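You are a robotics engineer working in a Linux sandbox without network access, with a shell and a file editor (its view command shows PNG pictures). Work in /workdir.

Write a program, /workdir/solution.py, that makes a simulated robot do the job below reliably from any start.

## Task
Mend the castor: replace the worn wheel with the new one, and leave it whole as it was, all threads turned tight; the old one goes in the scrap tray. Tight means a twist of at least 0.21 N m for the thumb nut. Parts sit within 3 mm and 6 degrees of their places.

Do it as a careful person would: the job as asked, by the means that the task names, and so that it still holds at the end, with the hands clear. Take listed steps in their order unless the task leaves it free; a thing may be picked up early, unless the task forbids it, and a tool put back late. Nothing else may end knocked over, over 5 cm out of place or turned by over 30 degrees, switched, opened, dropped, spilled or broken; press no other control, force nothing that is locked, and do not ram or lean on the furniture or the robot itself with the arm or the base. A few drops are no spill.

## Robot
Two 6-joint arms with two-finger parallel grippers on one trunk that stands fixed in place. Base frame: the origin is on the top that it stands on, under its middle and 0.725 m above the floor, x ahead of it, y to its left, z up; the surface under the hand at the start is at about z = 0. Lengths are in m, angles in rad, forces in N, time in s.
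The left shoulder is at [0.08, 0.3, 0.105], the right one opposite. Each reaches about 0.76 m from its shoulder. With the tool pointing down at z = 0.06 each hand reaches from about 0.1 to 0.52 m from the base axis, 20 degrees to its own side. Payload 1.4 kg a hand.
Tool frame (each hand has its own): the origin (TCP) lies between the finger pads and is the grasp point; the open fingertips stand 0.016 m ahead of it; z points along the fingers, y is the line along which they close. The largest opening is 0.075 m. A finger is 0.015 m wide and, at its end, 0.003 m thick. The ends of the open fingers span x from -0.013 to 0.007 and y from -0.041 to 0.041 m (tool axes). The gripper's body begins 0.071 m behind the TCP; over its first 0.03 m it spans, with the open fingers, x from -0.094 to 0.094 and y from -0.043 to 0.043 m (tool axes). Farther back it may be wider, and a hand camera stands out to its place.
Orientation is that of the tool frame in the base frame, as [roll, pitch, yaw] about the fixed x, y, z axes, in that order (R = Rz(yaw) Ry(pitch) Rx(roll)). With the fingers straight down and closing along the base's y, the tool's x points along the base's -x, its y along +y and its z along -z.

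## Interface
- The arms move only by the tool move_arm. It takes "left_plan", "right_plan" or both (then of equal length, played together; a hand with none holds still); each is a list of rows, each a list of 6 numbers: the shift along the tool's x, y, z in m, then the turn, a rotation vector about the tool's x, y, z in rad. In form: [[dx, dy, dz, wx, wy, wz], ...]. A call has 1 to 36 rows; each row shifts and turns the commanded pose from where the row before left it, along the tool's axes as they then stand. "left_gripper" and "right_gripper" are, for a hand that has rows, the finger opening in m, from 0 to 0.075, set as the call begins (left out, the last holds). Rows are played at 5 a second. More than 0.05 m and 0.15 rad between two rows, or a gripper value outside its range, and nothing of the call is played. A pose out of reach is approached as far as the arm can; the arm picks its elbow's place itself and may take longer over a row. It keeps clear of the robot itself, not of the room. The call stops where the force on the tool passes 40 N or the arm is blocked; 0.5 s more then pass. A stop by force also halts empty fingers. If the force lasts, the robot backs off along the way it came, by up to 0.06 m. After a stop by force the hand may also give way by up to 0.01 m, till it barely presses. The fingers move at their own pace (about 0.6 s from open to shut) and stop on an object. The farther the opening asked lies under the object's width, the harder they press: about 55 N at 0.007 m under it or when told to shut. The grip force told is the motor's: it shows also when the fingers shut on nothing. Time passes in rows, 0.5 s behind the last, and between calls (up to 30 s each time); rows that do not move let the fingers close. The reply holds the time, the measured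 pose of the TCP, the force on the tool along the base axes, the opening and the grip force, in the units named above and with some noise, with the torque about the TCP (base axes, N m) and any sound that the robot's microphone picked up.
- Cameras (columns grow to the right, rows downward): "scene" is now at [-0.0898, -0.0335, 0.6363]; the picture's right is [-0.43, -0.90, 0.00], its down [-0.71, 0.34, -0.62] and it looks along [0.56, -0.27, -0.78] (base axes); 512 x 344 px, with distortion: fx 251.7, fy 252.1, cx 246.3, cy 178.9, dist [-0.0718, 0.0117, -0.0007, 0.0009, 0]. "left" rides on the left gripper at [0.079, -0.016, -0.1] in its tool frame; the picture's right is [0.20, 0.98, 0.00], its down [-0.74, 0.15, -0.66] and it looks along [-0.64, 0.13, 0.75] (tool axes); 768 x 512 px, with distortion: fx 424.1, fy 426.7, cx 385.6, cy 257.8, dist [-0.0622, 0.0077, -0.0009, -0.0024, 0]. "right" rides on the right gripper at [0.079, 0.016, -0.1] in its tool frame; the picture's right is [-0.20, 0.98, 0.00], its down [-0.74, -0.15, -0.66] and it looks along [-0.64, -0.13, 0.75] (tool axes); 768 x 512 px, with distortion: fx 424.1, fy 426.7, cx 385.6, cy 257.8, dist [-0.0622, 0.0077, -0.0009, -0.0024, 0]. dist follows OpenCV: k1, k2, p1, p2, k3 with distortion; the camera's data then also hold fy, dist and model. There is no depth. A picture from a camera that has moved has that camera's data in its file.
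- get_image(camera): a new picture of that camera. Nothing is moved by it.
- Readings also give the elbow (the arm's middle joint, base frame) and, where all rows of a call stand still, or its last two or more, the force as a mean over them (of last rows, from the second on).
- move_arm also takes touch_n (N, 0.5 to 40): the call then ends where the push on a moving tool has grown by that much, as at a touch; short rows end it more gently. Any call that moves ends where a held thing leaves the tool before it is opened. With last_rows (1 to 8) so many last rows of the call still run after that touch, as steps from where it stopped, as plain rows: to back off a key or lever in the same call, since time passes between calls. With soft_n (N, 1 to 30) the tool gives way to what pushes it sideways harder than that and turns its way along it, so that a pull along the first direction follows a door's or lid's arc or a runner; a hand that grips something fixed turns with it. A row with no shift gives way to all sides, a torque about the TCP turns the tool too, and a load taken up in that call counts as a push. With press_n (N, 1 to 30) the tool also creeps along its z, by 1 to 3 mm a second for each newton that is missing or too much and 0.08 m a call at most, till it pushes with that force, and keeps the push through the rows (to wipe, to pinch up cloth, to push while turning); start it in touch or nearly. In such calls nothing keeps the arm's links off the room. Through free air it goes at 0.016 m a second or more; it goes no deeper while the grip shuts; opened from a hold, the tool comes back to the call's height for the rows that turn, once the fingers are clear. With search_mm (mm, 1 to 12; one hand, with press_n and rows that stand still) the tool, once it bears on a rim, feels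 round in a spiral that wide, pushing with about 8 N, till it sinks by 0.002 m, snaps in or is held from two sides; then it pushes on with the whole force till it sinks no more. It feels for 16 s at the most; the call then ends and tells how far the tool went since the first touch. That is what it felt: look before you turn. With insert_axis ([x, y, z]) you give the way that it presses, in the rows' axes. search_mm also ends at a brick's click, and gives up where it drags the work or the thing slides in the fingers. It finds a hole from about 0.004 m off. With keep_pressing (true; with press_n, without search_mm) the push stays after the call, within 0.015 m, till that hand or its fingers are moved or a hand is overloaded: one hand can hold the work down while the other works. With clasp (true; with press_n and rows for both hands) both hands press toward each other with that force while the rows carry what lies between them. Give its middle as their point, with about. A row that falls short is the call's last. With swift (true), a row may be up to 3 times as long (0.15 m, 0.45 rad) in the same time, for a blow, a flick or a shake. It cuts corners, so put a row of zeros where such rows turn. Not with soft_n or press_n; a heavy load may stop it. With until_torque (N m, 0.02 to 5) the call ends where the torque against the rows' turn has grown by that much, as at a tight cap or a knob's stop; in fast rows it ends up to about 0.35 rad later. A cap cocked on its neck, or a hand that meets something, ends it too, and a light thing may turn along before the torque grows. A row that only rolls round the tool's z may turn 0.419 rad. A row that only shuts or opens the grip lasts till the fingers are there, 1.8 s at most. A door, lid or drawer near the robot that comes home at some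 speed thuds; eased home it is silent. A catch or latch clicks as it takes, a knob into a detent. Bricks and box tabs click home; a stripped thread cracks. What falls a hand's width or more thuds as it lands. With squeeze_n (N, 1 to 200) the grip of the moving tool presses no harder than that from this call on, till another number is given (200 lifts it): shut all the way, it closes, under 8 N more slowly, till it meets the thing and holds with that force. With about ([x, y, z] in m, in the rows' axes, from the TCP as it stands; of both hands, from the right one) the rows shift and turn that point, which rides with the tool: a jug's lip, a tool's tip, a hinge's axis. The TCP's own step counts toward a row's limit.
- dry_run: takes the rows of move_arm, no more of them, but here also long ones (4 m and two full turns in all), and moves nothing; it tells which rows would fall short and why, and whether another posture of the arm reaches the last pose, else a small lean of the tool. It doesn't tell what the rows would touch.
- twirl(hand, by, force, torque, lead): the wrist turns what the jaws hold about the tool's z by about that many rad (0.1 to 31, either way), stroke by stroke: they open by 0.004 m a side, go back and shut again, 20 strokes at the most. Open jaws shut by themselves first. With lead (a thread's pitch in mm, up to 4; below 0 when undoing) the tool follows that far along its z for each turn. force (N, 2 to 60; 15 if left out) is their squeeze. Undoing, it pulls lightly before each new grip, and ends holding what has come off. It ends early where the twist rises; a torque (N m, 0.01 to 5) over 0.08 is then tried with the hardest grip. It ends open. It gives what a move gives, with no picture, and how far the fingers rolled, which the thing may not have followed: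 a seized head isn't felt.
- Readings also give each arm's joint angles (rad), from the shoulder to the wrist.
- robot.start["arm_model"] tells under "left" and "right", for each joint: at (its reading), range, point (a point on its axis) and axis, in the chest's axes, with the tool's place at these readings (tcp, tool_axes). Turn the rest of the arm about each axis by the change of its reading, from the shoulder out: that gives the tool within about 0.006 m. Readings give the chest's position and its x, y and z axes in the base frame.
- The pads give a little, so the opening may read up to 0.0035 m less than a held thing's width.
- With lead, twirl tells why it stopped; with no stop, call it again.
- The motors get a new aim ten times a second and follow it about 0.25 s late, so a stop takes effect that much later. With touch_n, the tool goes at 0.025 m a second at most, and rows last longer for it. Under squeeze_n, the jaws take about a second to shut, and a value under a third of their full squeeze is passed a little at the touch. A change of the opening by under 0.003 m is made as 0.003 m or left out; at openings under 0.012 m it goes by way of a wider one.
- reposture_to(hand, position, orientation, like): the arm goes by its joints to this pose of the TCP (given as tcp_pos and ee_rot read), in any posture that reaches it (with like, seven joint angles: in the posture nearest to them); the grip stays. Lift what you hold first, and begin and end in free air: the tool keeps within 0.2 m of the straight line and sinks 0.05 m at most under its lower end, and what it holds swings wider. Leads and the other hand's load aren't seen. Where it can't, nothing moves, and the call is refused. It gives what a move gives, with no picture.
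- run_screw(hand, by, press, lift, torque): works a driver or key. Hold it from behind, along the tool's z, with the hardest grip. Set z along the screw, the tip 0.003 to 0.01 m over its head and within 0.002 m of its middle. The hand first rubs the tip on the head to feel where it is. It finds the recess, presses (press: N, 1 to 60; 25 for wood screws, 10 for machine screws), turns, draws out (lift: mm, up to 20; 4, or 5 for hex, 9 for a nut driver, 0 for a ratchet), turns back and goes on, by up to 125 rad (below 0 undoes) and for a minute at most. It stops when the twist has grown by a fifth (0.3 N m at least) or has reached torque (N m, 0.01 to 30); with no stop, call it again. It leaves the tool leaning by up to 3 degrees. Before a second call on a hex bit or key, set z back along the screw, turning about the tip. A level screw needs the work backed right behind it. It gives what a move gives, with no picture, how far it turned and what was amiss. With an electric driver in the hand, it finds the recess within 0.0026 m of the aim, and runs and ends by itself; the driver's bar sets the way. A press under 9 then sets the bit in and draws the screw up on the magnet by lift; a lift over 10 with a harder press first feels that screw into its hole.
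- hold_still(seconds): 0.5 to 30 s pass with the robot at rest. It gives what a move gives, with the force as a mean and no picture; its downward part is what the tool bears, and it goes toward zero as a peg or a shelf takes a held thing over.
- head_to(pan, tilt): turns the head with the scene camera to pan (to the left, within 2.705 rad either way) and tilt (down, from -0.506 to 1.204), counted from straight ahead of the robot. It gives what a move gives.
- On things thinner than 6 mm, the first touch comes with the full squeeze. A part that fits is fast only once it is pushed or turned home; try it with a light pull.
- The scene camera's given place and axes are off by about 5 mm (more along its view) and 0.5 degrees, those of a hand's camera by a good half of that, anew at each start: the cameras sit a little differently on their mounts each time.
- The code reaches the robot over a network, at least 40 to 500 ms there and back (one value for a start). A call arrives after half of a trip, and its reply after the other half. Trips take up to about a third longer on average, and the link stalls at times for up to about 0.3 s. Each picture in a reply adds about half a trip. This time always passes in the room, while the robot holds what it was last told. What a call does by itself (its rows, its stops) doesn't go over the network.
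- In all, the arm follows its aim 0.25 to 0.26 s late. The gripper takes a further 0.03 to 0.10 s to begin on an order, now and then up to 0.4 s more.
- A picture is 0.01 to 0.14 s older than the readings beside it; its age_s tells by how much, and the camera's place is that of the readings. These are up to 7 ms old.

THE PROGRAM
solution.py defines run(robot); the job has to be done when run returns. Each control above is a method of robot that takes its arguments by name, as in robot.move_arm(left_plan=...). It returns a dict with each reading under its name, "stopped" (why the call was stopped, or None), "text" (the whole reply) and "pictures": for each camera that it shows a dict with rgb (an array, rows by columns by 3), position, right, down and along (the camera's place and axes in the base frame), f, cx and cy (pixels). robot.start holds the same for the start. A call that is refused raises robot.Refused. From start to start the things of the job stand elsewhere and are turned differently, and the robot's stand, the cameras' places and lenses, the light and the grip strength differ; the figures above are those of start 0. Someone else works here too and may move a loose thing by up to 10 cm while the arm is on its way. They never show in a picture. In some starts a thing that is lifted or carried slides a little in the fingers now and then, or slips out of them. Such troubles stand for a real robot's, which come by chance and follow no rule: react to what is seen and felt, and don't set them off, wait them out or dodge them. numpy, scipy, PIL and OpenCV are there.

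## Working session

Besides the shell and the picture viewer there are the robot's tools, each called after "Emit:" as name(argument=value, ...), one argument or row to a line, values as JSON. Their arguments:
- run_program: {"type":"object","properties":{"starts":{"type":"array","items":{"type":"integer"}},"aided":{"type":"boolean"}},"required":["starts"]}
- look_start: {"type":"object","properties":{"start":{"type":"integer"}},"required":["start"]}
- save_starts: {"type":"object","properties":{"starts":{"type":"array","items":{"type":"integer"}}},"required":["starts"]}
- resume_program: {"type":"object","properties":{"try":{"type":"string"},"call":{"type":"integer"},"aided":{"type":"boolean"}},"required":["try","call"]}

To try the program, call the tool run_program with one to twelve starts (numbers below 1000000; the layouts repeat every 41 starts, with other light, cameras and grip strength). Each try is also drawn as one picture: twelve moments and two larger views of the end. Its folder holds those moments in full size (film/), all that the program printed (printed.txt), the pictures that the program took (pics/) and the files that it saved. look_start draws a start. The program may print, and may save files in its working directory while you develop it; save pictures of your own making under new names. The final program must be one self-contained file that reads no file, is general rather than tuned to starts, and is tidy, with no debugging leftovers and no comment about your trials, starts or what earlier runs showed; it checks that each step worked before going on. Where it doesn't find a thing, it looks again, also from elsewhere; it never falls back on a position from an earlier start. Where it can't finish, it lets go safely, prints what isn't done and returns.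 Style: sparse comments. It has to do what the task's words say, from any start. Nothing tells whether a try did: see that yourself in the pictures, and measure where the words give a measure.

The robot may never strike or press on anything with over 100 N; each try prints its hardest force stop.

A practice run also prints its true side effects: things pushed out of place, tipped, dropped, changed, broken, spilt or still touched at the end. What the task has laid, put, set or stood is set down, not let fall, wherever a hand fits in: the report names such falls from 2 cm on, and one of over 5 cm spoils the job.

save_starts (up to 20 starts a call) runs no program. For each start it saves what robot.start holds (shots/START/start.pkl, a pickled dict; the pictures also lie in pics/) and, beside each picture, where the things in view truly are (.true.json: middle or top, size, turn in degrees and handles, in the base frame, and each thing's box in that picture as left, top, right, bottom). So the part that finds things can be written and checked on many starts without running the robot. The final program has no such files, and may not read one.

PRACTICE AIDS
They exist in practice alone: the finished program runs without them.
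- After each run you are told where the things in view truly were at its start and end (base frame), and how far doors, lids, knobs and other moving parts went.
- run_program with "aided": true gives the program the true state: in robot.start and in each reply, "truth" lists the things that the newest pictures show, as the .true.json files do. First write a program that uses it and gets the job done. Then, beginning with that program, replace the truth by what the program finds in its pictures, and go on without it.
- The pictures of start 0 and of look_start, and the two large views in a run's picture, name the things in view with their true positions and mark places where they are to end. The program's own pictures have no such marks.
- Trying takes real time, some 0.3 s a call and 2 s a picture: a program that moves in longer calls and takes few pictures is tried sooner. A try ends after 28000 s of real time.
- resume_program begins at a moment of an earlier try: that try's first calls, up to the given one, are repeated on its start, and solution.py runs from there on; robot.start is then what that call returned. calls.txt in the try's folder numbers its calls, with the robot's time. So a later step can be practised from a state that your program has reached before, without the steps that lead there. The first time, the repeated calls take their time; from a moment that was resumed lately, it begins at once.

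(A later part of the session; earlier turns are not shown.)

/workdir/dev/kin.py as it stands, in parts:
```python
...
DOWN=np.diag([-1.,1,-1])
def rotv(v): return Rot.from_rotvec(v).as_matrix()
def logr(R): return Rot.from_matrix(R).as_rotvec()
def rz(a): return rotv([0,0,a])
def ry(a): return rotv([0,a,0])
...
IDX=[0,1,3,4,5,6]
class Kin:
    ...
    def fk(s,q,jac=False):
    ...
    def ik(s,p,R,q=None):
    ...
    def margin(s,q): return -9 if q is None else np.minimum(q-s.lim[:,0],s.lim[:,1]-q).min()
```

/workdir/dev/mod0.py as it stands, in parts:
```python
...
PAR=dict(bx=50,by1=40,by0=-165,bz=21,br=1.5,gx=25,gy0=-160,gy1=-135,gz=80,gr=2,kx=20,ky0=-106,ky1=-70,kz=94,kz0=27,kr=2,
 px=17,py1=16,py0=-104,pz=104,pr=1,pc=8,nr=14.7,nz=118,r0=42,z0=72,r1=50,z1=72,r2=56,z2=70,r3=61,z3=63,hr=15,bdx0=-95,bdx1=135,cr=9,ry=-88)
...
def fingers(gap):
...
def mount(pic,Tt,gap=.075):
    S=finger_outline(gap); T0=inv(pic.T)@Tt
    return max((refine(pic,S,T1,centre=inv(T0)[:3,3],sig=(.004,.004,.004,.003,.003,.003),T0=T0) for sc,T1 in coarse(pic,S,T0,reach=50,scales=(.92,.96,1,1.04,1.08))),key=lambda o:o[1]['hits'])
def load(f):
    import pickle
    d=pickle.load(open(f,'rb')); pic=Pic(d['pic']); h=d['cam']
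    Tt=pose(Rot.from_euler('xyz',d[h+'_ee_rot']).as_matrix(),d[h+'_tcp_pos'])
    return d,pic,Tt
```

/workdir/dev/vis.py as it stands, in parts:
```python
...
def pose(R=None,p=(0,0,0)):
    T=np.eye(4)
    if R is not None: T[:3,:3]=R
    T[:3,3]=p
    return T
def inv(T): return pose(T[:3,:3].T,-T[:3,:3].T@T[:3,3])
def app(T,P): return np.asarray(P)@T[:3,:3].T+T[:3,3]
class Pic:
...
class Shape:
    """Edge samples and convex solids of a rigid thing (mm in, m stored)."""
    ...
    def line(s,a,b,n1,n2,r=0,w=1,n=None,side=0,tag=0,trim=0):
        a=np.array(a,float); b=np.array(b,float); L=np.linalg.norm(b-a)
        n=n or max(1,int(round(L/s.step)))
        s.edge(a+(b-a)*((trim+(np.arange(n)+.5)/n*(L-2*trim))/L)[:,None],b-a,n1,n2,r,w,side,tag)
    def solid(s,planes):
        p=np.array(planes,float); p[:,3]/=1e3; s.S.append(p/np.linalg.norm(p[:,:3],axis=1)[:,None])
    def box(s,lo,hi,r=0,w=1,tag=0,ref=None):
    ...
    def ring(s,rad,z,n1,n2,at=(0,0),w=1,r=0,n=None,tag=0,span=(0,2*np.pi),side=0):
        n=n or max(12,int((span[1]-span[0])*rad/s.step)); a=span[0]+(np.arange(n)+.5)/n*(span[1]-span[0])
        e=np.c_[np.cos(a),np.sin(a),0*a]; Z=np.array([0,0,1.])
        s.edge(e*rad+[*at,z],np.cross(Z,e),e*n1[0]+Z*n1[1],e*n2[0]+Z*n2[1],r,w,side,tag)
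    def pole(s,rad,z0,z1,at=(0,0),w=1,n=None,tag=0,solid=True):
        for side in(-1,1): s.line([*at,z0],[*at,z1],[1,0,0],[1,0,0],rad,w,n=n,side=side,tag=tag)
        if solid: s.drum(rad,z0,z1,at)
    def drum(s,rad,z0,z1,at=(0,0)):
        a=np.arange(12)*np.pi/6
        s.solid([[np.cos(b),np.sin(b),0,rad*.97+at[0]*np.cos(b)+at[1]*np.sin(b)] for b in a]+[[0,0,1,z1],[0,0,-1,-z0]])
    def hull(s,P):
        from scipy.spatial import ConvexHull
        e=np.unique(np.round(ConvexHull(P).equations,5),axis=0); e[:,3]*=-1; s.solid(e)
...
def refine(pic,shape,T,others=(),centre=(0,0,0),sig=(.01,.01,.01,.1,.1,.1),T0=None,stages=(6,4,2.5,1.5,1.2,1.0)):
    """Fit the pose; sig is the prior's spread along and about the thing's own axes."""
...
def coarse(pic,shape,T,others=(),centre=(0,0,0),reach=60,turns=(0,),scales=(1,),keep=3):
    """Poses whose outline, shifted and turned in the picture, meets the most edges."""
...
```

```bash
cd /workdir; cat > dev/ctl.py <<'E'
from mod0 import *
import pickle
CPAR=dict(PAR); CPAR.update(bx=50,by1=39.1,by0=-165,bz=23,br=2,gx=24,gy0=-156,gy1=-128.4,gz=77.3,gr=2.5,kx=19,ky0=-106,ky1=-72.1,kz0=31.5,kz=94,kr=1.8,px=17,py1=17,py0=-105,pz=104.1,pr=1.2,nr=14.75,r0=43.8,z0=72.45,r1=50.97,z1=73.45,r2=55.5,z2=66.65,r3=62.5,z3=56.5,rt=11.6,bdx0=-90.9,bdx1=131,cr=9)
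def world(parts):
    p=type('P',(),CPAR); s=Shape()
    s.box([-p.bx,p.by0,9],[p.bx,p.by1,p.bz],p.br,tag=1)
    s.box([-p.gx,p.gy0,p.bz-5],[p.gx,p.gy1,p.gz],p.gr,tag=2)
    s.box([-p.kx,p.ky0,p.kz0],[p.kx,p.ky1,p.kz],p.kr,tag=3)
    for x in(p.bdx0,p.bdx1): s.line([x,-400,9],[x,400,9],[0,0,1],[0,0,1],n=120,tag=8)
    if 'plate' in parts:
        z0,z1=94+p.pr,p.pz-p.pr
        for sx in(-1,1):
            for z,nz in((z0,-1),(z1,1)):
                s.line([sx*(p.px-p.pr),p.py0+p.pc,z],[sx*(p.px-p.pr),p.py1-p.pc,z],[sx,0,0],[0,0,nz],p.pr,n=40,tag=4)
        s.solid([[1,0,0,p.px-.5],[-1,0,0,p.px-.5],[0,1,0,p.py1],[0,-1,0,-p.py0],[0,0,1,p.pz-.5],[0,0,-1,-94.5]])
    for y,k in((0,'nut0'),(p.ry,'nut1')):
        if k in parts: s.ring(p.nr,p.nz,(1,0),(0,1),at=(0,y),n=36,tag=5); s.ring(p.nr,p.pz,(1,0),(1,0),at=(0,y),n=36,tag=5); s.pole(p.nr,p.pz,p.nz,at=(0,y),n=5,tag=5)
    if 'cap' in parts: s.pole(p.cr,119,130,n=5,tag=6); s.drum(7,119,134)
    if 'wheel' in parts:
        s.ring(p.r0,p.z0,(-1,0),(0,1),n=100,tag=7); s.ring(p.r1,p.z1,(0,1),(0,1),n=120,tag=7); s.ring(p.r2,p.z2,(.3,1),(.8,1),n=120,tag=7)
        s.ring(p.r3-p.rt,p.z3,(1,0),(1,0),n=120,tag=9,r=p.rt,side=1,w=.5);s.ring(p.r3-p.rt,p.z3,(1,0),(1,0),n=120,tag=9,r=p.rt,side=-1,w=.5)
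        for k in range(16):
            s.hull(np.array([[r*np.cos(a),r*np.sin(a),z] for a in(k*np.pi/8,(k+1)*np.pi/8) for r,z in((p.r0+1,p.z0),(p.r2,p.z2),(p.r3-2,p.z3+2),(p.r3-2,p.z3-2),(p.r2-1,118-p.z2),(p.r0+1,118-p.z0))]))
        s.drum(p.r0+2,50,66); s.drum(p.hr,37,81)
    return s
UP=np.array([0,0,1.]); STILL=[0.]*6
def mm(v): return np.round(np.asarray(v)*1e3,1)
def deg(v): return np.round(np.degrees(v),1)
class Arm:
    def __init__(s,job,name):
        s.job=job; s.name=name; s.kin=Kin(job.now,name); s.M=None
        s.x=np.zeros(15); s.play=np.radians([.2,.1,.1,.15,.2,.25])
        s.P=np.diag(np.r_[np.radians([2,.7,.7,3,3,4]),[.012]*3,s.play]**2); s.q_seen=None
    def get(s,k): return s.job.now[s.name+'_'+k]
    def read(s): return pose(Rot.from_euler('xyz',s.get('ee_rot')).as_matrix(),s.get('tcp_pos'))
    def q(s):
        T=s.read(); q0=np.array(s.get('joint angles'))[IDX]; q=s.kin.ik(T[:3,3],T[:3,:3],q0)
        return q0 if q is None else q
    def keep(s,q): return np.zeros(6) if s.q_seen is None else np.exp(-np.abs(q-s.q_seen)/0.15)
    def at(s,q=None):
        q=s.q() if q is None else q
        p,R=s.kin.fk(q+s.x[:6]+s.x[9:]*s.keep(q)); return pose(R,p+s.x[6:9])
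    def solve(s,T,q=None):
        q=s.kin.ik(T[:3,3]-s.x[6:9],T[:3,:3],s.q() if q is None else q)
        if q is None: return None
        q=q-s.x[:6]; return q-s.x[9:]*s.keep(q)
    def learn(s,T,C):
        q=s.q(); k=s.keep(q); F=np.diag(np.r_[np.ones(9),k]); s.x=F@s.x; s.P=F@s.P@F
        s.P[9:,9:]+=np.diag(s.play**2*(1-k*k)+(0.5*s.play)**2); s.q_seen=q
        for _ in range(2):
            p,R,J=s.kin.fk(q+s.x[:6]+s.x[9:],True); H=np.hstack([J,np.eye(6)[:,:3],J])
            if _==0: x0=s.x.copy()
            e=np.r_[T[:3,3]-p-s.x[6:9],logr(T[:3,:3]@R.T)]+H@(s.x-x0)
            G=s.P@H.T@np.linalg.inv(H@s.P@H.T+C); s.x=x0+G@e
        s.P=s.P-G@H@s.P
    def facing(s,p,lean=0,yaw=0):
        az=np.arctan2(p[1]-s.kin.pt[0][1],p[0]-s.kin.pt[0][0])
        return rz(az)@ry(-np.radians(lean))@rz(np.radians(yaw))@DOWN
    def stance(s,p,lean=0,yaw=0,grip=(0,0,0),lift=0,m=0.03):
        for l in np.arange(lean,60,.5):
            R=s.facing(p,l,yaw); T=pose(R,p-R@grip)
            if s.kin.margin(s.solve(pose(p=UP*lift)@T,s.kin.at))>m: return T
    def call(s,rows,gap=None,**kw):
        if gap is not None: kw[s.name+'_gripper']=float(gap)
        for k in range(0,len(rows),36):
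            s.job.now=s.job.robot.move_arm(**{s.name+'_plan':rows[k:k+36]},**kw)
            if s.job.now['stopped']: break
        if s.job.now['stopped'] or any('reach' in k for k in s.job.now): print('   !',s.job.now['stopped'],[v for k,v in s.job.now.items() if 'reach' in k])
        return s.job.now['stopped']
    def rows(s,goals,step=0.04,turn=0.13,straight=True):
        q0=s.q(); p0,R0=s.kin.fk(q0); path=[(p0,R0)]
        for T in goals:
            q1=s.solve(T,q0); p1,R1=s.kin.fk(q1); w=logr(R0.T@R1)
            n=int(np.ceil(max(np.linalg.norm(p1-p0)/step,np.linalg.norm(w)/turn,1e-6)))
            if straight: seg=[(p0+(p1-p0)*k/n,R0@rotv(w*k/n)) for k in range(1,n+1)]
            else:
                while True:
                    seg=[s.kin.fk(q0+(q1-q0)*k/n) for k in range(1,n+1)]
                    if all(np.linalg.norm(b[0]-a[0])<step*1.1 and np.linalg.norm(logr(a[1].T@b[1]))<turn*1.1 for a,b in zip([path[-1]]+seg,seg)): break
                    n+=1
            path+=seg; q0,p0,R0=q1,p1,R1
        return [[*map(float,a[1].T@(b[0]-a[0])),*map(float,logr(a[1].T@b[1]))] for a,b in zip(path,path[1:])]
    def go(s,*goals,step=0.04,straight=True,wait=0,**kw): return s.call(s.rows(goals,step,straight=straight)+[STILL]*wait,**kw)
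    def grip(s,gap,n=1,**kw): return s.call([STILL]*n,gap=gap,**kw)
    def shift(s,v,n=1,**kw):
        d=s.at()[:3,:3].T@np.asarray(v,float)/n; return s.call([[*map(float,d),0.,0.,0.]]*n,**kw)
    def snap(s):
        r=s.job.robot.get_image(camera=s.name); pic=Pic(r['pictures'][s.name]); s.job.truth=r.get('truth')
        if s.M is None: s.M=mount(pic,s.read())[0]
        s.dump=dict(cam=s.name,pic=r['pictures'][s.name],truth=r.get('truth'),M=s.M,parts=set(s.job.parts),C=s.job.C,**{k:v for k,v in s.job.now.items() if k not in('pictures','truth')})
        return pic
    def look(s,note=''):
        pic=s.snap(); job=s.job; W=world(job.parts); Tp=s.at(); T=s.M@inv(Tp)@job.C; oth=[(fingers(s.get('finger_gap')),s.M,0.002)]
        if job.held.get(s.name): oth.append((job.held[s.name],s.M,0.003))
        c=(0,-.04,.08); best=None
        if s.q_seen is not None: best=refine(pic,W,T,oth,c,sig=(.004,)*3+(.015,)*3)
        if best is None or best[1]['score']<.55:
            for sc,T1 in coarse(pic,W,T,oth,c,turns=np.radians([-6,-4,-2,0,2,4,6]),scales=(.95,1,1.05)):
                o=refine(pic,W,T1,oth,c)
                if best is None or o[1]['hits']>best[1]['hits']: best=o
        T,inf=best; Tm=job.C@inv(T)@s.M
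        R=(Tm@inv(s.M))[:3,:3]; G=np.kron(np.eye(2),R); G[:3,3:]=np.cross(np.eye(3),Tm[:3,3]-app(job.C,c))@R
        C=G@inf['cov']@G.T*4+np.diag([5e-5]*3+[5e-4]*3)**2
        if inf['score']>.4: s.learn(Tm,C)
        print('look',job.n,note,'score %.2f n %d'%(inf['score'],inf['n']),'innov',mm((Tm-Tp)[:3,3]),deg(logr(Tm[:3,:3]@Tp[:3,:3].T)),'sd',mm(np.sqrt(np.diag(C))[:3]),'at',mm(app(inv(job.C),Tm[:3,3])))
        s.dump.update(T=T,Tm=Tm,Tp=Tp,note=note); pickle.dump(s.dump,open('p%03d.pkl'%job.n,'wb')); job.n+=1
        return pic
    def servo(s,T,tol=.0006,n=5,note=''):
        for k in range(n):
            s.look(note); e=np.linalg.norm((T-s.at())[:3,3])
            if e<tol: break
            s.go(T)
    def state(s,tag=''):
        T=inv(s.job.C)@s.at()
        print(tag,'t=%.1f'%s.job.now['clock'],'tcp',mm(T[:3,3]),'F',s.get('wrist_force'),'Tq',s.get('ft_torque'),'gap',s.get('finger_gap'),'gf',s.get('grasp_force'),'q6 %.2f'%s.q()[5],s.job.now['stopped'] or '',extra(s.job.now))
def extra(now):
    return [l for l in now['text'].split('\n') if not l.startswith(('left_','right_','clock','chest','head pan','truth')) and 'joints allow' not in l]
class Job:
    def __init__(s,robot):
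        s.robot=robot; s.now=robot.start; s.n=0; s.held={}
        s.parts={'cap','nut0','nut1','plate','spacer','wheel'}
        T={t['name']:t for t in robot.start['truth'] if 'centre' in t}
        s.C=pose(p=[*T['worn wheel']['centre'][:2],0])
        s.arms={h:Arm(s,h) for h in('left','right')}
    def save(s,name):
        r=s.robot; s.robot=None; now=s.now; s.now={k:v for k,v in now.items() if k!='pictures'}
        for a in s.arms.values(): a.dump=None
        pickle.dump(dict(s.__dict__,arms={h:{k:(v.__dict__ if k=='kin' else v) for k,v in a.__dict__.items() if k!='job'} for h,a in s.arms.items()},held={}),open(name+'.state','wb')); s.robot=r; s.now=now
        print('SAVED',name,'clock',now['clock'])
    def show(s):
        for t in s.truth or []:
            if 'centre' in t and any(k in t['name'] for k in('nut','cap','spacer','plate','wheel')): print('     truth',t['name'],mm(np.array(t['centre'])-s.C[:3,3]),t['yaw'],t['tilt'])
def restore(robot,f):
    d=pickle.load(open(f,'rb')); j=Job.__new__(Job); j.__dict__.update(d); j.robot=robot; j.now=robot.start; arms={}
    for h,ad in d['arms'].items():
        a=Arm.__new__(Arm); a.__dict__.update(ad); k=Kin.__new__(Kin); k.__dict__.update(ad['kin']); a.kin=k; a.job=j; arms[h]=a
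    j.arms=arms; return j
E
cat > dev/mk.sh <<'E'
#!/bin/bash
cd /workdir; cat dev/kin.py dev/vis.py dev/mod0.py dev/ctl.py $1 | grep -v '^from \(kin\|vis\|mod0\|ctl\) import' > solution.py
E
chmod +x dev/mk.sh
cat > dev/e1.py <<'E'
def run(robot):
    import os; print(os.getcwd(),os.path.exists('/workdir/dev'))
    j=Job(robot); a=j.arms['right']; P=lambda *v:app(j.C,np.array(v)/1e3)
    a.go(a.stance(P(-30,-50,185),lean=5),straight=False,wait=1); a.look()
    a.go(a.stance(P(-20,-10,170),lean=5,yaw=-40),straight=False,wait=1); a.look()
    G=a.stance(P(0,0,126),lean=5,grip=(-.0005,0,.0095),lift=.04)
    a.go(pose(p=UP*.02)@G,gap=.04); a.servo(pose(p=UP*.02)@G)
    a.go(G,step=.01); a.servo(G,n=3); a.state('at cap')
    a.grip(0,3,squeeze_n=30); a.state('shut'); a.look()
    j.parts.discard('cap')
    for k in range(10):
        a.shift(UP*.002); a.state('pull')
    a.look(); j.show()
    a.go(pose(p=UP*.03)@G); a.look()
    D=a.stance(P(-60,-210,16+1),lean=np.degrees(np.arccos(-G[2,2])),grip=(-.0005,0,.0095))
    a.go(a.stance(P(-60,-210,160),lean=5),pose(p=UP*.02)@D); a.look()
    a.go(D,step=.01); a.state('down'); a.look(); j.show()
    a.grip(.04); a.go(pose(p=UP*.02)@D); a.look(); j.show()
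    a.go(a.stance(P(-60,-210,160),lean=5))
    G=a.stance(P(0,-88,111),lean=0,grip=(0,0,.0105),lift=.02)
    a.go(pose(p=UP*.02)@G,gap=.045); a.servo(pose(p=UP*.02)@G)
    a.go(G,step=.01); a.servo(G,n=3); a.state('at nut'); j.show()
    j.save('nut1')
    j.now=robot.twirl(hand='right',by=-6.28,force=30,lead=-1.5,torque=1.0); a.state('twirl'); j.parts.discard('nut1'); a.look(); j.show()
E
dev/mk.sh dev/e1.py
```

```text
(no output)
```

Emit:
run_program(
  starts=[0],
  aided=true,
)

```text
start 0: the program ran to its end; ended at 96 s after 60 calls; force stops 0; side effects: castor nut0 is still touched; picture: runs/006_start0/film.png
truly, at the start (base frame, m): new wheel middle [0.308, 0.042, 0.031], turned 170.0 degrees; side plate middle [0.3, -0.159, 0.099], turned -90.0 degrees; thumb nut middle [0.3, -0.203, 0.111], turned -90.0 degrees; thumb nut middle [0.3, -0.115, 0.111], turned -90.0 degrees; yellow axle cap middle [0.3, -0.115, 0.126], turned -90.0 degrees; worn wheel middle [0.3, -0.115, 0.059], turned -90.0 degrees; castor fork in its holder middle [0.3, -0.178, 0.068], turned -90.0 degrees; scrap tray middle [0.31, -0.45, 0.023], turned -90.0 degrees; repair board middle [0.32, -0.115, 0.005], turned -90.0 degrees; castor leaflet middle [0.572, -0.118, 0.133], turned -93.0 degrees; yut throwing stick middle [0.43, 0.582, 0.046], turned -90.0 degrees; yut throwing stick middle [0.43, 0.614, 0.046], turned -90.0 degrees; game tray middle [0.43, 0.63, 0.05], turned -180.0 degrees; new year envelope middle [0.65, 0.65, 0.036], its own corners [[0.597, 0.564, 0.035], [0.687, 0.556, 0.035], [0.703, 0.736, 0.035], [0.613, 0.744, 0.035]], 100% lying open
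truly, at the end (base frame, m): new wheel middle [0.308, 0.042, 0.031], turned 170.0 degrees; side plate middle [0.3, -0.159, 0.099], turned -90.0 degrees; thumb nut middle [0.3, -0.203, 0.111], turned 134.0 degrees; thumb nut middle [0.3, -0.115, 0.111], turned -90.0 degrees; yellow axle cap middle [0.24, -0.324, 0.017], turned -133.0 degrees; worn wheel middle [0.3, -0.115, 0.059], turned -90.0 degrees; scrap tray top [0.31, -0.45, 0.013], turned -90.0 degrees; castor fork in its holder middle [0.3, -0.178, 0.068], turned -90.0 degrees; repair board middle [0.32, -0.115, 0.005], turned -90.0 degrees; scrap tray middle [0.31, -0.45, 0.023], turned -90.0 degrees; castor leaflet middle [0.572, -0.118, 0.133], turned -93.0 degrees; yut throwing stick middle [0.43, 0.582, 0.046], turned -90.0 degrees; yut throwing stick middle [0.43, 0.614, 0.046], turned -90.0 degrees; game tray middle [0.43, 0.63, 0.05], turned -180.0 degrees; new year envelope middle [0.65, 0.65, 0.036], its own corners [[0.597, 0.564, 0.035], [0.687, 0.556, 0.035], [0.703, 0.736, 0.035], [0.613, 0.744, 0.035]], 100% lying open
truly, parts that move: ginger sweet carton back flap turns from 0 (shut) to 108 (open) degrees: 106 at the start, 106 to 106 on the way, 106 at the end
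.07  []
look 14  score 0.62 n 216 innov [ 3.3  1.4 -5.2] [0.6 0.  0.3] sd [1.3 0.5 1.6] at [ -58.9 -209.3   25. ]
     truth new wheel [  8. 157.  31.] 170.0 0
     truth side plate [  0. -44.  99.] -90.0 0
     truth thumb nut [  0. -88. 111.] -90.0 0
     truth thumb nut [  0.   0. 111.] -90.0 0
     truth yellow axle cap [ -60. -210.   17.] -133.0 1
     truth worn wheel [ 0.  0. 59.] -90.0 0
look 15  score 0.64 n 200 innov [ 2.2  0.1 -3.8] [ 0.3  0.1 -0.3] sd [1.2 0.3 1.7] at [ -58.8 -214.8   38.2]
     truth new wheel [  8. 157.  31.] 170.0 0
     truth side plate [  0. -44.  99.] -90.0 0
     truth thumb nut [  0. -88. 111.] -90.0 0
     truth thumb nut [  0.   0. 111.] -90.0 0
     truth yellow axle cap [ -60. -209.   17.] -133.0 0
     truth worn wheel [ 0.  0. 59.] -90.0 0
look 16  score 0.67 n 802 innov [ 1.1 -1.5 -0.6] [-0.5 -0.2 -0.3] sd [0.1 0.1 0.1] at [  0.2 -90.3 141.6]
look 17  score 0.66 n 788 innov [ 0.7 -0.9  0.2] [-0.2  0.  -0.3] sd [0.1 0.1 0.1] at [  1.9 -87.6 141.2]
look 18  score 0.67 n 789 innov [ 0.3  0.1 -0.2] [ 0.  -0.1  0. ] sd [0.1 0.1 0.1] at [  1.3 -87.3 141. ]
look 19  score 0.67 n 794 innov [-0.3  0.  -0.1] [ 0.1  0.1 -0.1] sd [0.1 0.1 0.1] at [ -0.5 -87.2 140.5]
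look 20  score 0.66 n 795 innov [-0.4  1.  -0.1] [-0.1 -0.   0.4] sd [0.1 0.1 0.1] at [  0.2 -86.7 142.1]
look 21  score 0.65 n 779 innov [-0.4  0.2  0.3] [ 0.1 -0.  -0. ] sd [0.1 0.1 0.1] at [-1.000e-01 -8.830e+01  1.219e+02]
at nut t=45.3 tcp [-1.000e-01 -8.830e+01  1.219e+02] F [2.2, 2.1, 1.3] Tq [-0.02, 0.01, -0.06] gap 0.0449 gf 0.2 q6 -0.07  []
     truth new wheel [  8. 157.  31.] 170.0 0
     truth side plate [  0. -44.  99.] -90.0 0
     truth thumb nut [  0. -88. 111.] -90.0 0
     truth thumb nut [  0.   0. 111.] -90.0 0
     truth yellow axle cap [ -60. -209.   17.] -133.0 0
     truth worn wheel [ 0.  0. 59.] -90.0 0
SAVED nut1 clock 45.3
twirl t=95.8 tcp [ -2.2 -85.3 122.5] F [0.6, -0.7, 0.2] Tq [0.07, 0.02, -0.01] gap 0.0285 gf 26.7 q6 -2.05 the arm has no room for the strokes ['fingers rolled: -3.944', 'strokes: 6', 'stopped: the arm has no room for the strokes']
look 22  score 0.62 n 701 innov [ 0.8 -2.3 -0.9] [ 0.2 -0.2 -0.2] sd [0.1 0.1 0.2] at [ -1.4 -87.6 121.6]
     truth new wheel [  8. 157.  31.] 170.0 0
     truth side plate [  0. -44.  99.] -90.0 0
     truth thumb nut [  0. -88. 111.] 134.0 0
     truth thumb nut [  0.   0. 111.] -90.0 0
     truth yellow axle cap [ -60. -209.   17.] -133.0 0
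     truth worn wheel [ 0.  0. 59.] -90.0 0
```

```bash
cd /workdir; head -36 runs/006_start0/printed.txt | cut -c1-200; sed -i 's/^import pickle$/import pickle\nnp.set_printoptions(suppress=True,linewidth=200)/' dev/ctl.py
cat > dev/v.py <<'E'
import sys,pickle,cv2,numpy as np
# v.py run cols scale x0 y0 x1 y1 idx...
run,cols,sc=sys.argv[1],int(sys.argv[2]),float(sys.argv[3]); x0,y0,x1,y1=map(int,sys.argv[4:8]); ims=[]
import glob; run=glob.glob('/workdir/runs/%03d_*'%int(run))[0]
for k in sys.argv[8:]:
    d=pickle.load(open('%s/p%03d.pkl'%(run,int(k)),'rb')); im=d['pic']['rgb'][::-1,::-1,::-1][y0:y1,x0:x1]
    im=cv2.resize(im,None,fx=sc,fy=sc,interpolation=cv2.INTER_CUBIC if sc>=1 else cv2.INTER_AREA); cv2.putText(im,k,(3,16),0,.6,(0,255,255),2); ims.append(im)
while len(ims)%cols: ims.append(ims[0]*0)
cv2.imwrite('/workdir/pics/m.png',np.vstack([np.hstack(ims[k:k+cols]) for k in range(0,len(ims),cols)]))
E
python3 dev/v.py 6 3 0.67 0 0 768 512 6 8 10 13 15 22
```

```text
/workdir/runs/006_start0 True
look 0  score 0.70 n 874 innov [-2.8  1.6  0.5] [ 0.1 -0.8 -3.7] sd [0.2 0.2 0.2] at [-34.3 -47.9 181.6]
look 1  score 0.70 n 923 innov [-0.   0.5 -0. ] [-0.1  0.  -0.1] sd [0.1 0.2 0.2] at [-17.6 -10.9 174.3]
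look 2  score 0.67 n 569 innov [ 0.9 -1.9 -0.3] [-0.  -0.  -0.3] sd [0.2 0.2 0.2] at [ -1.   -2.8 154.3]
look 3  score 0.67 n 553 innov [ 0.1 -0.  -0.3] [ 0.  -0.   0.1] sd [0.2 0.2 0.2] at [ -1.   -0.4 154.5]
look 4  score 0.68 n 542 innov [ 0.   0.4 -0. ] [ 0.1 -0.1  0. ] sd [0.2 0.2 0.2] at [-3.000e-01  1.000e-01  1.562e+02]
look 5  score 0.67 n 541 innov [-0.1  0.5 -0.2] [-0.   0.1  0. ] sd [0.2 0.2 0.2] at [ -0.5  -0.3 155.2]
look 6  score 0.67 n 555 innov [ 0.1 -0.1  0. ] [0.  0.  0.1] sd [0.2 0.2 0.2] at [ -1.5  -1.1 154.7]
look 7  score 0.67 n 551 innov [-0.5  0.4 -0.1] [-0.1  0.   0.3] sd [0.2 0.1 0.2] at [ -1.8  -0.5 136.5]
look 8  score 0.66 n 550 innov [-0.3  0.3  0.2] [-0. -0.  0.] sd [0.2 0.1 0.2] at [ -1.7  -0.5 136.5]
look 9  score 0.68 n 550 innov [ 0.  -0.  -0.2] [-0. -0. -0.] sd [0.2 0.1 0.2] at [ -1.6  -1.6 134.8]
at cap t=16.6 tcp [ -1.6  -0.3 135.9] F [-0.8, -0.3, -2.3] Tq [-0.06, 0.01, 0.0] gap 0.04 gf 0.1 q6 -0.07  []
shut t=18.9 tcp [ -0.4   0.6 136.4] F [2.4, 1.7, 3.2] Tq [-0.05, -0.04, -0.03] gap 0.017 gf 26.9 q6 -0.07  []
look 10  score 0.68 n 529 innov [ 0.6 -0.5  0.3] [ 0.1 -0.1 -0.1] sd [0.2 0.1 0.2] at [2.000e-01 1.000e-01 1.367e+02]
pull t=20.0 tcp [2.000e-01 1.000e-01 1.371e+02] F [-2.6, -2.0, -5.4] Tq [-0.02, -0.17, 0.01] gap 0.017 gf 26.0 q6 -0.07  []
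pull t=20.8 tcp [9.000e-01 1.000e-01 1.394e+02] F [-1.6, -0.4, -2.2] Tq [0.02, -0.02, -0.03] gap 0.0168 gf 26.3 q6 -0.07  ['heard: pop']
pull t=21.6 tcp [  1.1   0.3 140.9] F [-0.7, -0.6, -2.0] Tq [0.04, -0.05, -0.01] gap 0.0168 gf 26.3 q6 -0.07  []
pull t=22.4 tcp [1.200e+00 1.000e-01 1.436e+02] F [-2.8, -1.5, -2.0] Tq [0.01, 0.0, 0.0] gap 0.0168 gf 26.1 q6 -0.07  []
pull t=23.2 tcp [  1.9   0.2 146. ] F [-3.3, -2.3, -1.8] Tq [0.0, -0.05, -0.01] gap 0.0168 gf 26.4 q6 -0.07  []
pull t=24.0 tcp [  2.9   0.3 147.9] F [-3.6, -1.8, -1.9] Tq [0.02, -0.05, -0.02] gap 0.0168 gf 26.4 q6 -0.07  []
pull t=24.8 tcp [2.40e+00 1.00e-01 1.49e+02] F [-2.4, -1.0, -2.3] Tq [0.02, -0.01, -0.03] gap 0.0168 gf 26.0 q6 -0.07  []
pull t=25.7 tcp [  3.   -0.6 151.9] F [-2.3, -1.1, -2.2] Tq [0.0, -0.02, -0.03] gap 0.0168 gf 26.9 q6 -0.07  []
pull t=26.5 tcp [  2.8   0.3 153. ] F [-2.4, -2.0, -1.2] Tq [0.03, -0.05, -0.01] gap 0.0168 gf 25.8 q6 -0.07  []
pull t=27.3 tcp [  1.9  -0.4 155. ] F [0.0, -0.3, -1.3] Tq [0.02, -0.04, -0.02] gap 0.0168 gf 26.0 q6 -0.07  []
look 11  score 0.65 n 518 innov [ 0.1  0.3 -0.6] [0.1 0.  0. ] sd [0.2 0.1 0.2] at [ 2.000e+00 -1.000e-01  1.544e+02]
     truth new wheel [  8. 157.  31.] 170.0 0
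     truth side plate [  0. -44.  99.] -90.0 0
     truth thumb nut [  0. -88. 111.] -90.0 0
     truth thumb nut [  0.   0. 111.] -90.0 0
     truth yellow axle cap [  2.   0. 144.] -88.0 0
     truth worn wheel [ 0.  0. 59.] -90.0 0
look 12  score 0.66 n 558 innov [ 0.1 -0.5  0.2] [-0.  -0.  -0.1] sd [0.2 0.2 0.2] at [ -1.2  -2.6 164.2]
look 13  score 0.53 n 308 innov [0.8 2.5 1.9] [-1.7 -0.1 -0.9] sd [1.  0.3 1.6] at [ -60.1 -204.1   51.1]
down t=33.4 tcp [ -62.2 -210.7   30.3] F [0.2, 1.1, 16.0] Tq [-0.13, -0.09, -0.02] gap 0.017 gf 26.0 q6 -0.07  []
look 14  score 0.62 n 216 innov [ 3.3  1.4 -5.2] [0.6 0.  0.3] sd [1.3 0.5 1.6] at [ -58.9 -209.3   25. ]
     truth new wheel [  8. 157.  31.] 170.0 0
```

View /workdir/pics/m.png

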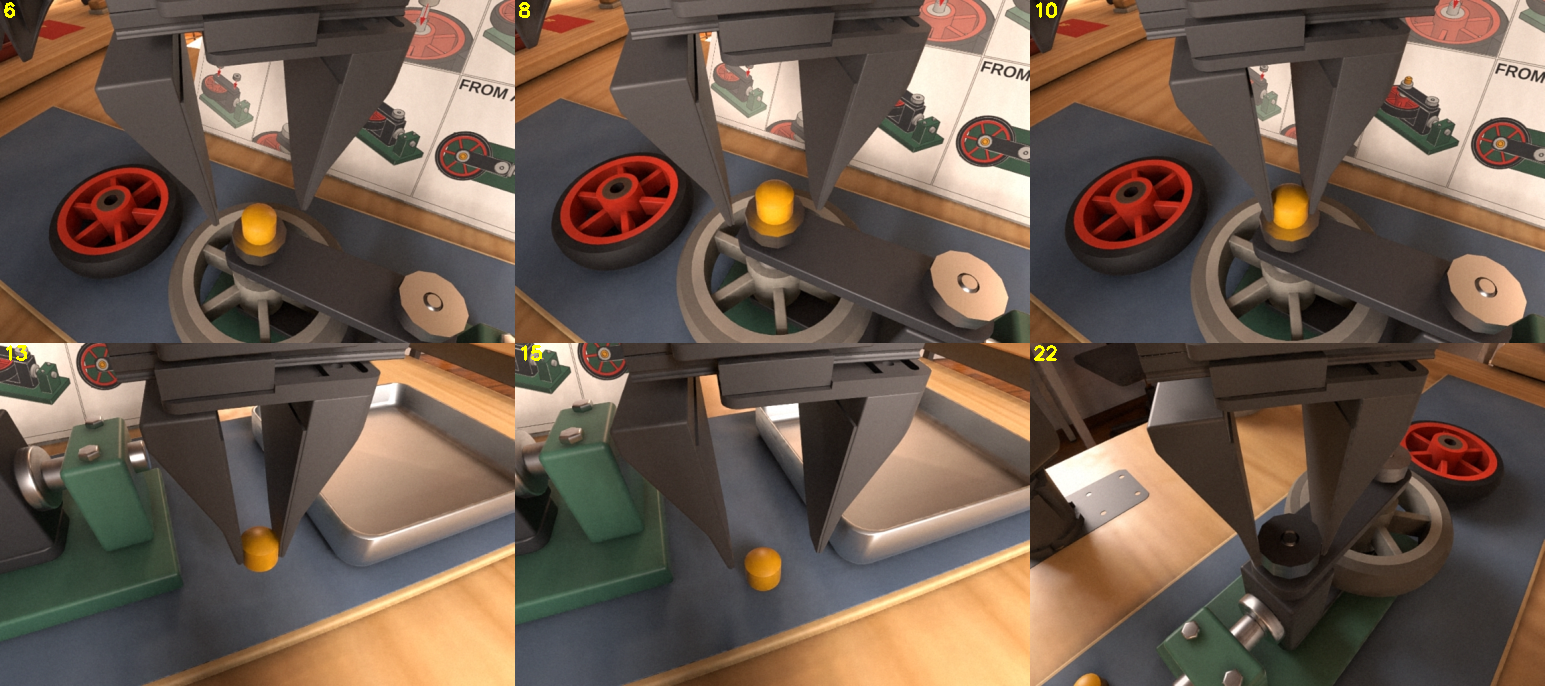

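```bash
cd /workdir; tail -5 runs/006_start0/calls.txt; cat >> dev/ctl.py <<'E'
def rolls(by,dz=0,per=0.4):
    n=int(np.ceil(abs(by)/per)); return [[0.,0.,float(dz/n),0.,0.,float(by/n)]]*max(n,1)
def roll_to(a,q6): return (q6-a.q()[5])*np.sign(a.kin.ax[5]@a.kin.R0[:,2])
E
cat > dev/e2.py <<'E'
def run(robot):
    print([k for k in robot.start])
    j=restore(robot,'/workdir/runs/006_start0/nut1.state'); j.n=100; a=j.arms['right']; P=lambda *v:app(j.C,np.array(v)/1e3)
    j.parts.discard('nut1')
    def nut():
        for t in j.truth:
            if t['name']=='thumb nut' and t['centre'][1]<j.C[1,3]-.04: print('   nut',mm(np.array(t['centre'])-j.C[:3,3]),t['yaw'],t['tilt'])
    for k in range(16):
        a.call([STILL]*2+rolls(roll_to(a,1.85)),gap=.042); a.state('back')
        a.grip(0,2,squeeze_n=30); a.state('shut')
        a.call(rolls(-3.7,-.0006)); a.state('turn'); z0=a.at()[2,3]
        a.shift(UP*.003,n=2); a.state('lift'); z1=a.at()[2,3]
        a.look(); nut()
        if z1-z0>.0022: break
        a.shift(-UP*.003)
    j.save('nut1off')
E
dev/mk.sh dev/e2.py
```

```text
56 44.1 s move_arm
57 45.3 s move_arm
58 45.6 s get_image
59 95.8 s twirl
60 96.0 s get_image
```

Emit:
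resume_program(
  try="006_start0",
  call=58,
  aided=true,
)

```text
start 0: the program ran to its end; ended at 159 s after 71 calls; force stops 0; side effects: castor nut0 is still touched; picture: runs/007_start0/film.png
truly, at the start (base frame, m): new wheel middle [0.308, 0.042, 0.031], turned 170.0 degrees; side plate middle [0.3, -0.159, 0.099], turned -90.0 degrees; thumb nut middle [0.3, -0.203, 0.111], turned -90.0 degrees; thumb nut middle [0.3, -0.115, 0.111], turned -90.0 degrees; yellow axle cap middle [0.3, -0.115, 0.126], turned -90.0 degrees; worn wheel middle [0.3, -0.115, 0.059], turned -90.0 degrees; castor fork in its holder middle [0.3, -0.178, 0.068], turned -90.0 degrees; scrap tray middle [0.31, -0.45, 0.023], turned -90.0 degrees; repair board middle [0.32, -0.115, 0.005], turned -90.0 degrees; castor leaflet middle [0.572, -0.118, 0.133], turned -93.0 degrees; yut throwing stick middle [0.43, 0.582, 0.046], turned -90.0 degrees; yut throwing stick middle [0.43, 0.614, 0.046], turned -90.0 degrees; game tray middle [0.43, 0.63, 0.05], turned -180.0 degrees; new year envelope middle [0.65, 0.65, 0.036], its own corners [[0.597, 0.564, 0.035], [0.687, 0.556, 0.035], [0.703, 0.736, 0.035], [0.613, 0.744, 0.035]], 100% lying open
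truly, at the end (base frame, m): new wheel middle [0.308, 0.042, 0.031], turned 170.0 degrees; side plate middle [0.3, -0.16, 0.099], turned -90.0 degrees; thumb nut middle [0.3, -0.204, 0.121], turned -66.0 degrees; thumb nut middle [0.3, -0.116, 0.111], turned -90.0 degrees; yellow axle cap middle [0.24, -0.325, 0.017], turned -133.0 degrees; worn wheel middle [0.3, -0.116, 0.059], turned -90.0 degrees; scrap tray top [0.31, -0.45, 0.013], turned -90.0 degrees; castor fork in its holder middle [0.3, -0.178, 0.068], turned -90.0 degrees; repair board middle [0.32, -0.115, 0.005], turned -90.0 degrees; scrap tray middle [0.31, -0.45, 0.023], turned -90.0 degrees; castor leaflet middle [0.572, -0.118, 0.133], turned -93.0 degrees; yut throwing stick middle [0.43, 0.582, 0.046], turned -90.0 degrees; yut throwing stick middle [0.43, 0.614, 0.046], turned -90.0 degrees; game tray middle [0.43, 0.63, 0.05], turned -180.0 degrees; yut throwing stick middle [0.43, 0.646, 0.046], turned -90.0 degrees; yut throwing stick middle [0.43, 0.678, 0.046], turned -90.0 degrees
truly, parts that move: ginger sweet carton back flap turns from 0 (shut) to 108 (open) degrees: 106 at the start, 106 to 106 on the way, 106 at the end
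.1 q6 -1.85  []
look 107  score 0.66 n 700 innov [-0.3 -0.1 -0. ] [ 0.   0.  -0.1] sd [0.1 0.2 0.2] at [ -2.1 -86.5 129.8]
   nut [  0. -88. 116.] 168.0 0
back t=124.7 tcp [  3.4 -89.4 130.4] F [-2.8, 0.6, -2.1] Tq [0.0, -0.05, 0.04] gap 0.0416 gf 0.1 q6 1.51  []
shut t=126.3 tcp [  0.8 -90.8 130. ] F [1.0, 1.7, 0.6] Tq [-0.19, -0.04, 0.0] gap 0.0269 gf 26.0 q6 1.51  []
turn t=128.9 tcp [ -2.3 -86.8 130.7] F [2.0, 5.5, 0.4] Tq [-0.28, 0.03, -0.06] gap 0.0269 gf 26.5 q6 -1.85  []
lift t=129.9 tcp [ -2.7 -86.9 131. ] F [-1.0, 1.0, -10.4] Tq [-0.11, 0.14, -0.05] gap 0.0269 gf 26.3 q6 -1.85  []
look 108  score 0.66 n 700 innov [ 0.4  0.5 -0.1] [ 0.1 -0.   0.1] sd [0.1 0.2 0.2] at [ -2.2 -86.4 130.9]
   nut [  0. -89. 117.] 20.0 0
back t=134.3 tcp [  3.5 -89.3 130.7] F [3.3, 1.2, 2.0] Tq [-0.03, 0.0, 0.04] gap 0.0421 gf 0.1 q6 1.52  []
shut t=135.9 tcp [  0.8 -90.  130.4] F [1.6, 2.4, 2.0] Tq [-0.04, 0.04, -0.05] gap 0.0285 gf 27.7 q6 1.52  []
turn t=138.5 tcp [ -1.4 -86.6 131. ] F [2.4, 3.6, 1.8] Tq [-0.06, -0.06, -0.06] gap 0.0285 gf 25.9 q6 -1.84  []
lift t=139.5 tcp [ -1.8 -86.7 131.5] F [-4.0, 0.3, -11.4] Tq [-0.11, -0.04, -0.04] gap 0.0285 gf 26.9 q6 -1.85  []
look 109  score 0.66 n 699 innov [-0.1  0.  -0.1] [ 0.  -0.  -0.1] sd [0.1 0.2 0.2] at [ -1.9 -86.7 131.4]
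   nut [  0. -89. 118.] -126.0 0
back t=143.8 tcp [  4.6 -89.  131.9] F [0.9, 0.7, 1.4] Tq [0.02, -0.04, 0.05] gap 0.0426 gf 0.1 q6 1.52  []
shut t=145.4 tcp [  1.  -90.2 131.5] F [-3.5, 0.4, -0.5] Tq [0.04, -0.21, -0.06] gap 0.029 gf 26.6 q6 1.51  []
turn t=148.0 tcp [ -2.  -86.9 132.6] F [2.1, 4.5, 0.5] Tq [0.01, 0.01, -0.05] gap 0.029 gf 26.7 q6 -1.84  []
lift t=149.0 tcp [ -1.7 -87.3 134.8] F [-1.8, 1.7, -2.8] Tq [0.07, -0.04, -0.03] gap 0.029 gf 26.2 q6 -1.85  []
look 110  score 0.66 n 719 innov [-0.4 -0.1  0.3] [-0.1 -0.  -0. ] sd [0.1 0.2 0.2] at [ -2.1 -87.4 135.1]
   nut [  0. -89. 121.] 86.0 2
back t=153.3 tcp [  4.3 -89.6 132.9] F [1.9, 1.4, 0.7] Tq [0.05, -0.02, 0.06] gap 0.0421 gf 0.0 q6 1.51  []
shut t=154.9 tcp [  1.1 -90.8 132.4] F [2.1, -1.0, 1.6] Tq [-0.07, 0.04, 0.04] gap 0.0271 gf 26.8 q6 1.51  []
turn t=157.5 tcp [ -2.4 -86.5 133.4] F [1.5, 3.6, 0.9] Tq [0.08, 0.05, -0.03] gap 0.0271 gf 26.1 q6 -1.85  []
lift t=158.5 tcp [ -2.4 -86.8 135.7] F [-0.7, 1.4, -2.1] Tq [0.09, 0.01, -0.05] gap 0.0271 gf 26.1 q6 -1.85  []
look 111  score 0.66 n 718 innov [-0.  0. -0.] [-0.1  0.   0.1] sd [0.1 0.2 0.2] at [ -2.4 -86.8 135.7]
   nut [  0. -89. 121.] -66.0 2
SAVED nut1off clock 158.5
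```

```bash
cd /workdir; grep -E "^(turn|lift|   nut|\[|   !)" runs/007_start0/printed.txt | cut -c1-170 | head -27;  python3 dev/v.py 7 4 1.5 250 180 500 430 100 109 110 111
```

```text
['stopped', 'text', 'clock', 'left_tcp_pos', 'left_ee_rot', 'left_wrist_force', 'left_ft_torque', 'left_finger_gap', 'left_grasp_force', 'left_joint angles', 'left_elbow'
turn t=52.0 tcp [ -2.3 -85.5 123.6] F [-2.4, 2.5, -0.4] Tq [0.06, -0.01, -0.08] gap 0.029 gf 27.6 q6 -1.69  []
lift t=53.0 tcp [ -2.5 -85.7 124.1] F [-3.3, 0.0, -10.1] Tq [-0.02, -0.02, -0.03] gap 0.029 gf 27.8 q6 -1.69  []
   nut [  0. -88. 111.] 120.0 0
turn t=61.9 tcp [ -2.4 -86.3 123.5] F [2.5, 3.3, 2.6] Tq [0.1, 0.13, -0.07] gap 0.0269 gf 26.6 q6 -1.85  []
lift t=62.9 tcp [ -2.4 -86.4 123.9] F [-4.5, 0.9, -11.4] Tq [-0.01, -0.11, -0.03] gap 0.0269 gf 26.2 q6 -1.86  []
   nut [  0. -88. 112.] -26.0 0
turn t=71.4 tcp [ -2.7 -84.8 124.7] F [-0.3, 4.9, 3.2] Tq [0.06, 0.04, -0.08] gap 0.0274 gf 27.1 q6 -1.84  []
lift t=72.5 tcp [ -2.7 -84.8 125.2] F [2.0, 3.8, -2.8] Tq [0.07, 0.04, -0.14] gap 0.0274 gf 27.2 q6 -1.85  []
   nut [  0. -88. 113.] -166.0 0
turn t=81.2 tcp [ -2.6 -86.2 124.5] F [2.5, 5.3, 0.7] Tq [-0.29, 0.23, -0.03] gap 0.029 gf 27.1 q6 -1.85  []
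lift t=82.2 tcp [ -2.7 -86.4 124.9] F [-3.9, 1.4, -10.5] Tq [-0.11, -0.04, -0.04] gap 0.029 gf 27.2 q6 -1.86  []
   nut [  0. -88. 114.] 46.0 0
turn t=90.6 tcp [ -3.8 -84.6 125.9] F [2.6, 4.5, -1.1] Tq [0.04, 0.09, -0.07] gap 0.0271 gf 26.4 q6 -1.84  []
lift t=91.7 tcp [ -3.8 -84.8 126.2] F [-4.0, 3.0, -8.8] Tq [-0.11, -0.03, -0.02] gap 0.0269 gf 26.0 q6 -1.85  []
   nut [  0. -88. 114.] -112.0 0
turn t=100.3 tcp [ -2.7 -85.4 127.3] F [2.1, 3.2, 1.5] Tq [0.07, 0.19, -0.06] gap 0.0271 gf 26.5 q6 -1.84  []
lift t=101.3 tcp [ -3.1 -85.1 127.7] F [-1.8, -2.0, -9.2] Tq [0.13, -0.07, -0.02] gap 0.0271 gf 25.5 q6 -1.84  []
   nut [  0. -88. 115.] 106.0 0
turn t=109.8 tcp [ -2.4 -86.8 127.9] F [1.8, 4.1, 1.0] Tq [0.04, 0.14, -0.1] gap 0.029 gf 27.6 q6 -1.85  []
lift t=110.8 tcp [ -2.6 -86.9 128.3] F [-3.1, -0.7, -12.1] Tq [-0.04, -0.08, -0.01] gap 0.029 gf 26.7 q6 -1.85  []
   nut [  0. -88. 116.] -41.0 0
turn t=119.6 tcp [ -1.6 -86.5 129.3] F [1.3, 4.1, 4.6] Tq [-0.09, 0.25, -0.04] gap 0.0288 gf 26.3 q6 -1.85  []
lift t=120.6 tcp [ -1.8 -86.4 129.8] F [-3.8, 0.2, -7.6] Tq [0.03, -0.06, -0.02] gap 0.0288 gf 26.1 q6 -1.85  []
   nut [  0. -88. 116.] 168.0 0
turn t=128.9 tcp [ -2.3 -86.8 130.7] F [2.0, 5.5, 0.4] Tq [-0.28, 0.03, -0.06] gap 0.0269 gf 26.5 q6 -1.85  []
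lift t=129.9 tcp [ -2.7 -86.9 131. ] F [-1.0, 1.0, -10.4] Tq [-0.11, 0.14, -0.05] gap 0.0269 gf 26.3 q6 -1.85  []
```

View /workdir/pics/m.png

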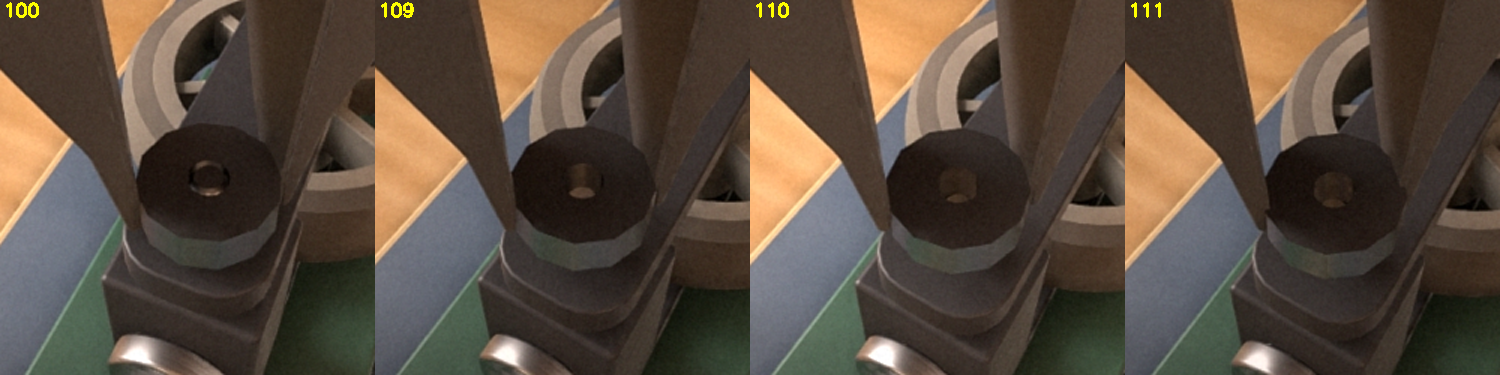

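```bash
cd /workdir; tail -2 runs/007_start0/calls.txt; python3 - <<'E'
s=open('dev/ctl.py').read()
s=s.replace("""            s.job.now=s.job.robot.move_arm(**{s.name+'_plan':rows[k:k+36]},**kw)
            if s.job.now['stopped']: break
""","""            s.job.now=s.job.robot.move_arm(**{s.name+'_plan':rows[k:k+36]},**kw)
            if s.job.now['stopped'] or any('reach' in k for k in s.job.now): s.cmd=s.read(); break
            for r in rows[k:k+36]: s.cmd=s.cmd@pose(rotv(r[3:]),r[:3])
""")
s=s.replace("s.q_seen=None\n","s.q_seen=None; s.cmd=s.read()\n",1)
s=s.replace("q0=s.q(); p0,R0=s.kin.fk(q0); path=[(p0,R0)]","p0,R0=s.cmd[:3,3],s.cmd[:3,:3]; q0=s.kin.ik(p0,R0,s.q()); path=[(p0,R0)]")
s=s.replace("            s.go(T)\n","            s.cmd=s.read(); s.go(T)\n")
s=s.replace("    def state(s,tag=''):","""    def stroke(s,p,y0,y1,grip,rise=0):
        n=int(np.ceil(abs(y1-y0)/7.5))
        return [s.stance(p+UP*rise*k/n,0,y0+(y1-y0)*k/n,grip,m=.02) for k in range(1,n+1)]
    def state(s,tag=''):""")
s=s.replace("'q6 %.2f'%s.q()[5],","'q6 %.2f'%s.q()[5],'lag',mm((s.cmd-s.read())[:3,3]),")
s=s.replace("a.kin=k; a.job=j;","a.kin=k; a.job=j; a.cmd=getattr(a,'cmd',a.read());")
open('dev/ctl.py','w').write(s)
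E
cat > dev/e3.py <<'E'
def run(robot):
    j=restore(robot,'/workdir/runs/007_start0/nut1off.state'); j.n=200; a=j.arms['right']; P=lambda *v:app(j.C,np.array(v)/1e3)
    def park(x,y,h,grip,yaw,gap):
        T=a.at(); a.go(a.stance(P(x,y,165),yaw=yaw,lean=0),straight=False)
        D=a.stance(P(x,y,9+h),yaw=yaw,grip=grip)
        a.go(pose(p=UP*.012)@D); a.look('park'); a.go(pose(p=-UP*.003)@D,step=.003,touch_n=4); a.state('down')
        a.grip(gap); a.go(pose(p=UP*.015)@D); a.look('parked'); j.show(); a.go(a.stance(P(x,y,165),yaw=yaw))
    g=np.array([0,0,.0105])
    a.go(pose(p=UP*.015)@a.at(),step=.005); a.state('off'); a.look('nut held')
    park(-60,100-0,7,g,0,.045) if 0 else park(90,-60,7,g,0,.045)
    for yaw in(-100,100,0):
        G=a.stance(P(0,0,140),yaw=yaw,grip=g); a.go(G,gap=.045,straight=False); a.look()
    j.parts.discard('nut0'); z=111
    a.go(a.stance(P(0,0,z),yaw=0,grip=g),step=.01); a.look()
    for k in range(12):
        a.call([STILL]*2+a.rows(a.stroke(P(0,0,z),100 if k else 0,-100,g),turn=.145),gap=.042); a.state('back')
        a.grip(0,2,squeeze_n=25)
        a.call(a.rows(a.stroke(P(0,0,z),-100,100,g,.0007),turn=.145)); a.state('turn'); z+=.7
        if k%4==3: a.look(); j.show()
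    a.go(pose(p=UP*.025)@a.at(),step=.005); a.state('off'); a.look('nut held')
    park(90,-110,7,g,0,.045)
    for yaw in(-60,0,60):
        a.go(a.stance(P(-20,-44,150),yaw=yaw),straight=False); a.look('studs')
    j.save('nuts')
E
dev/mk.sh dev/e3.py
```

```text
128 158.5 s move_arm
129 158.6 s get_image
```

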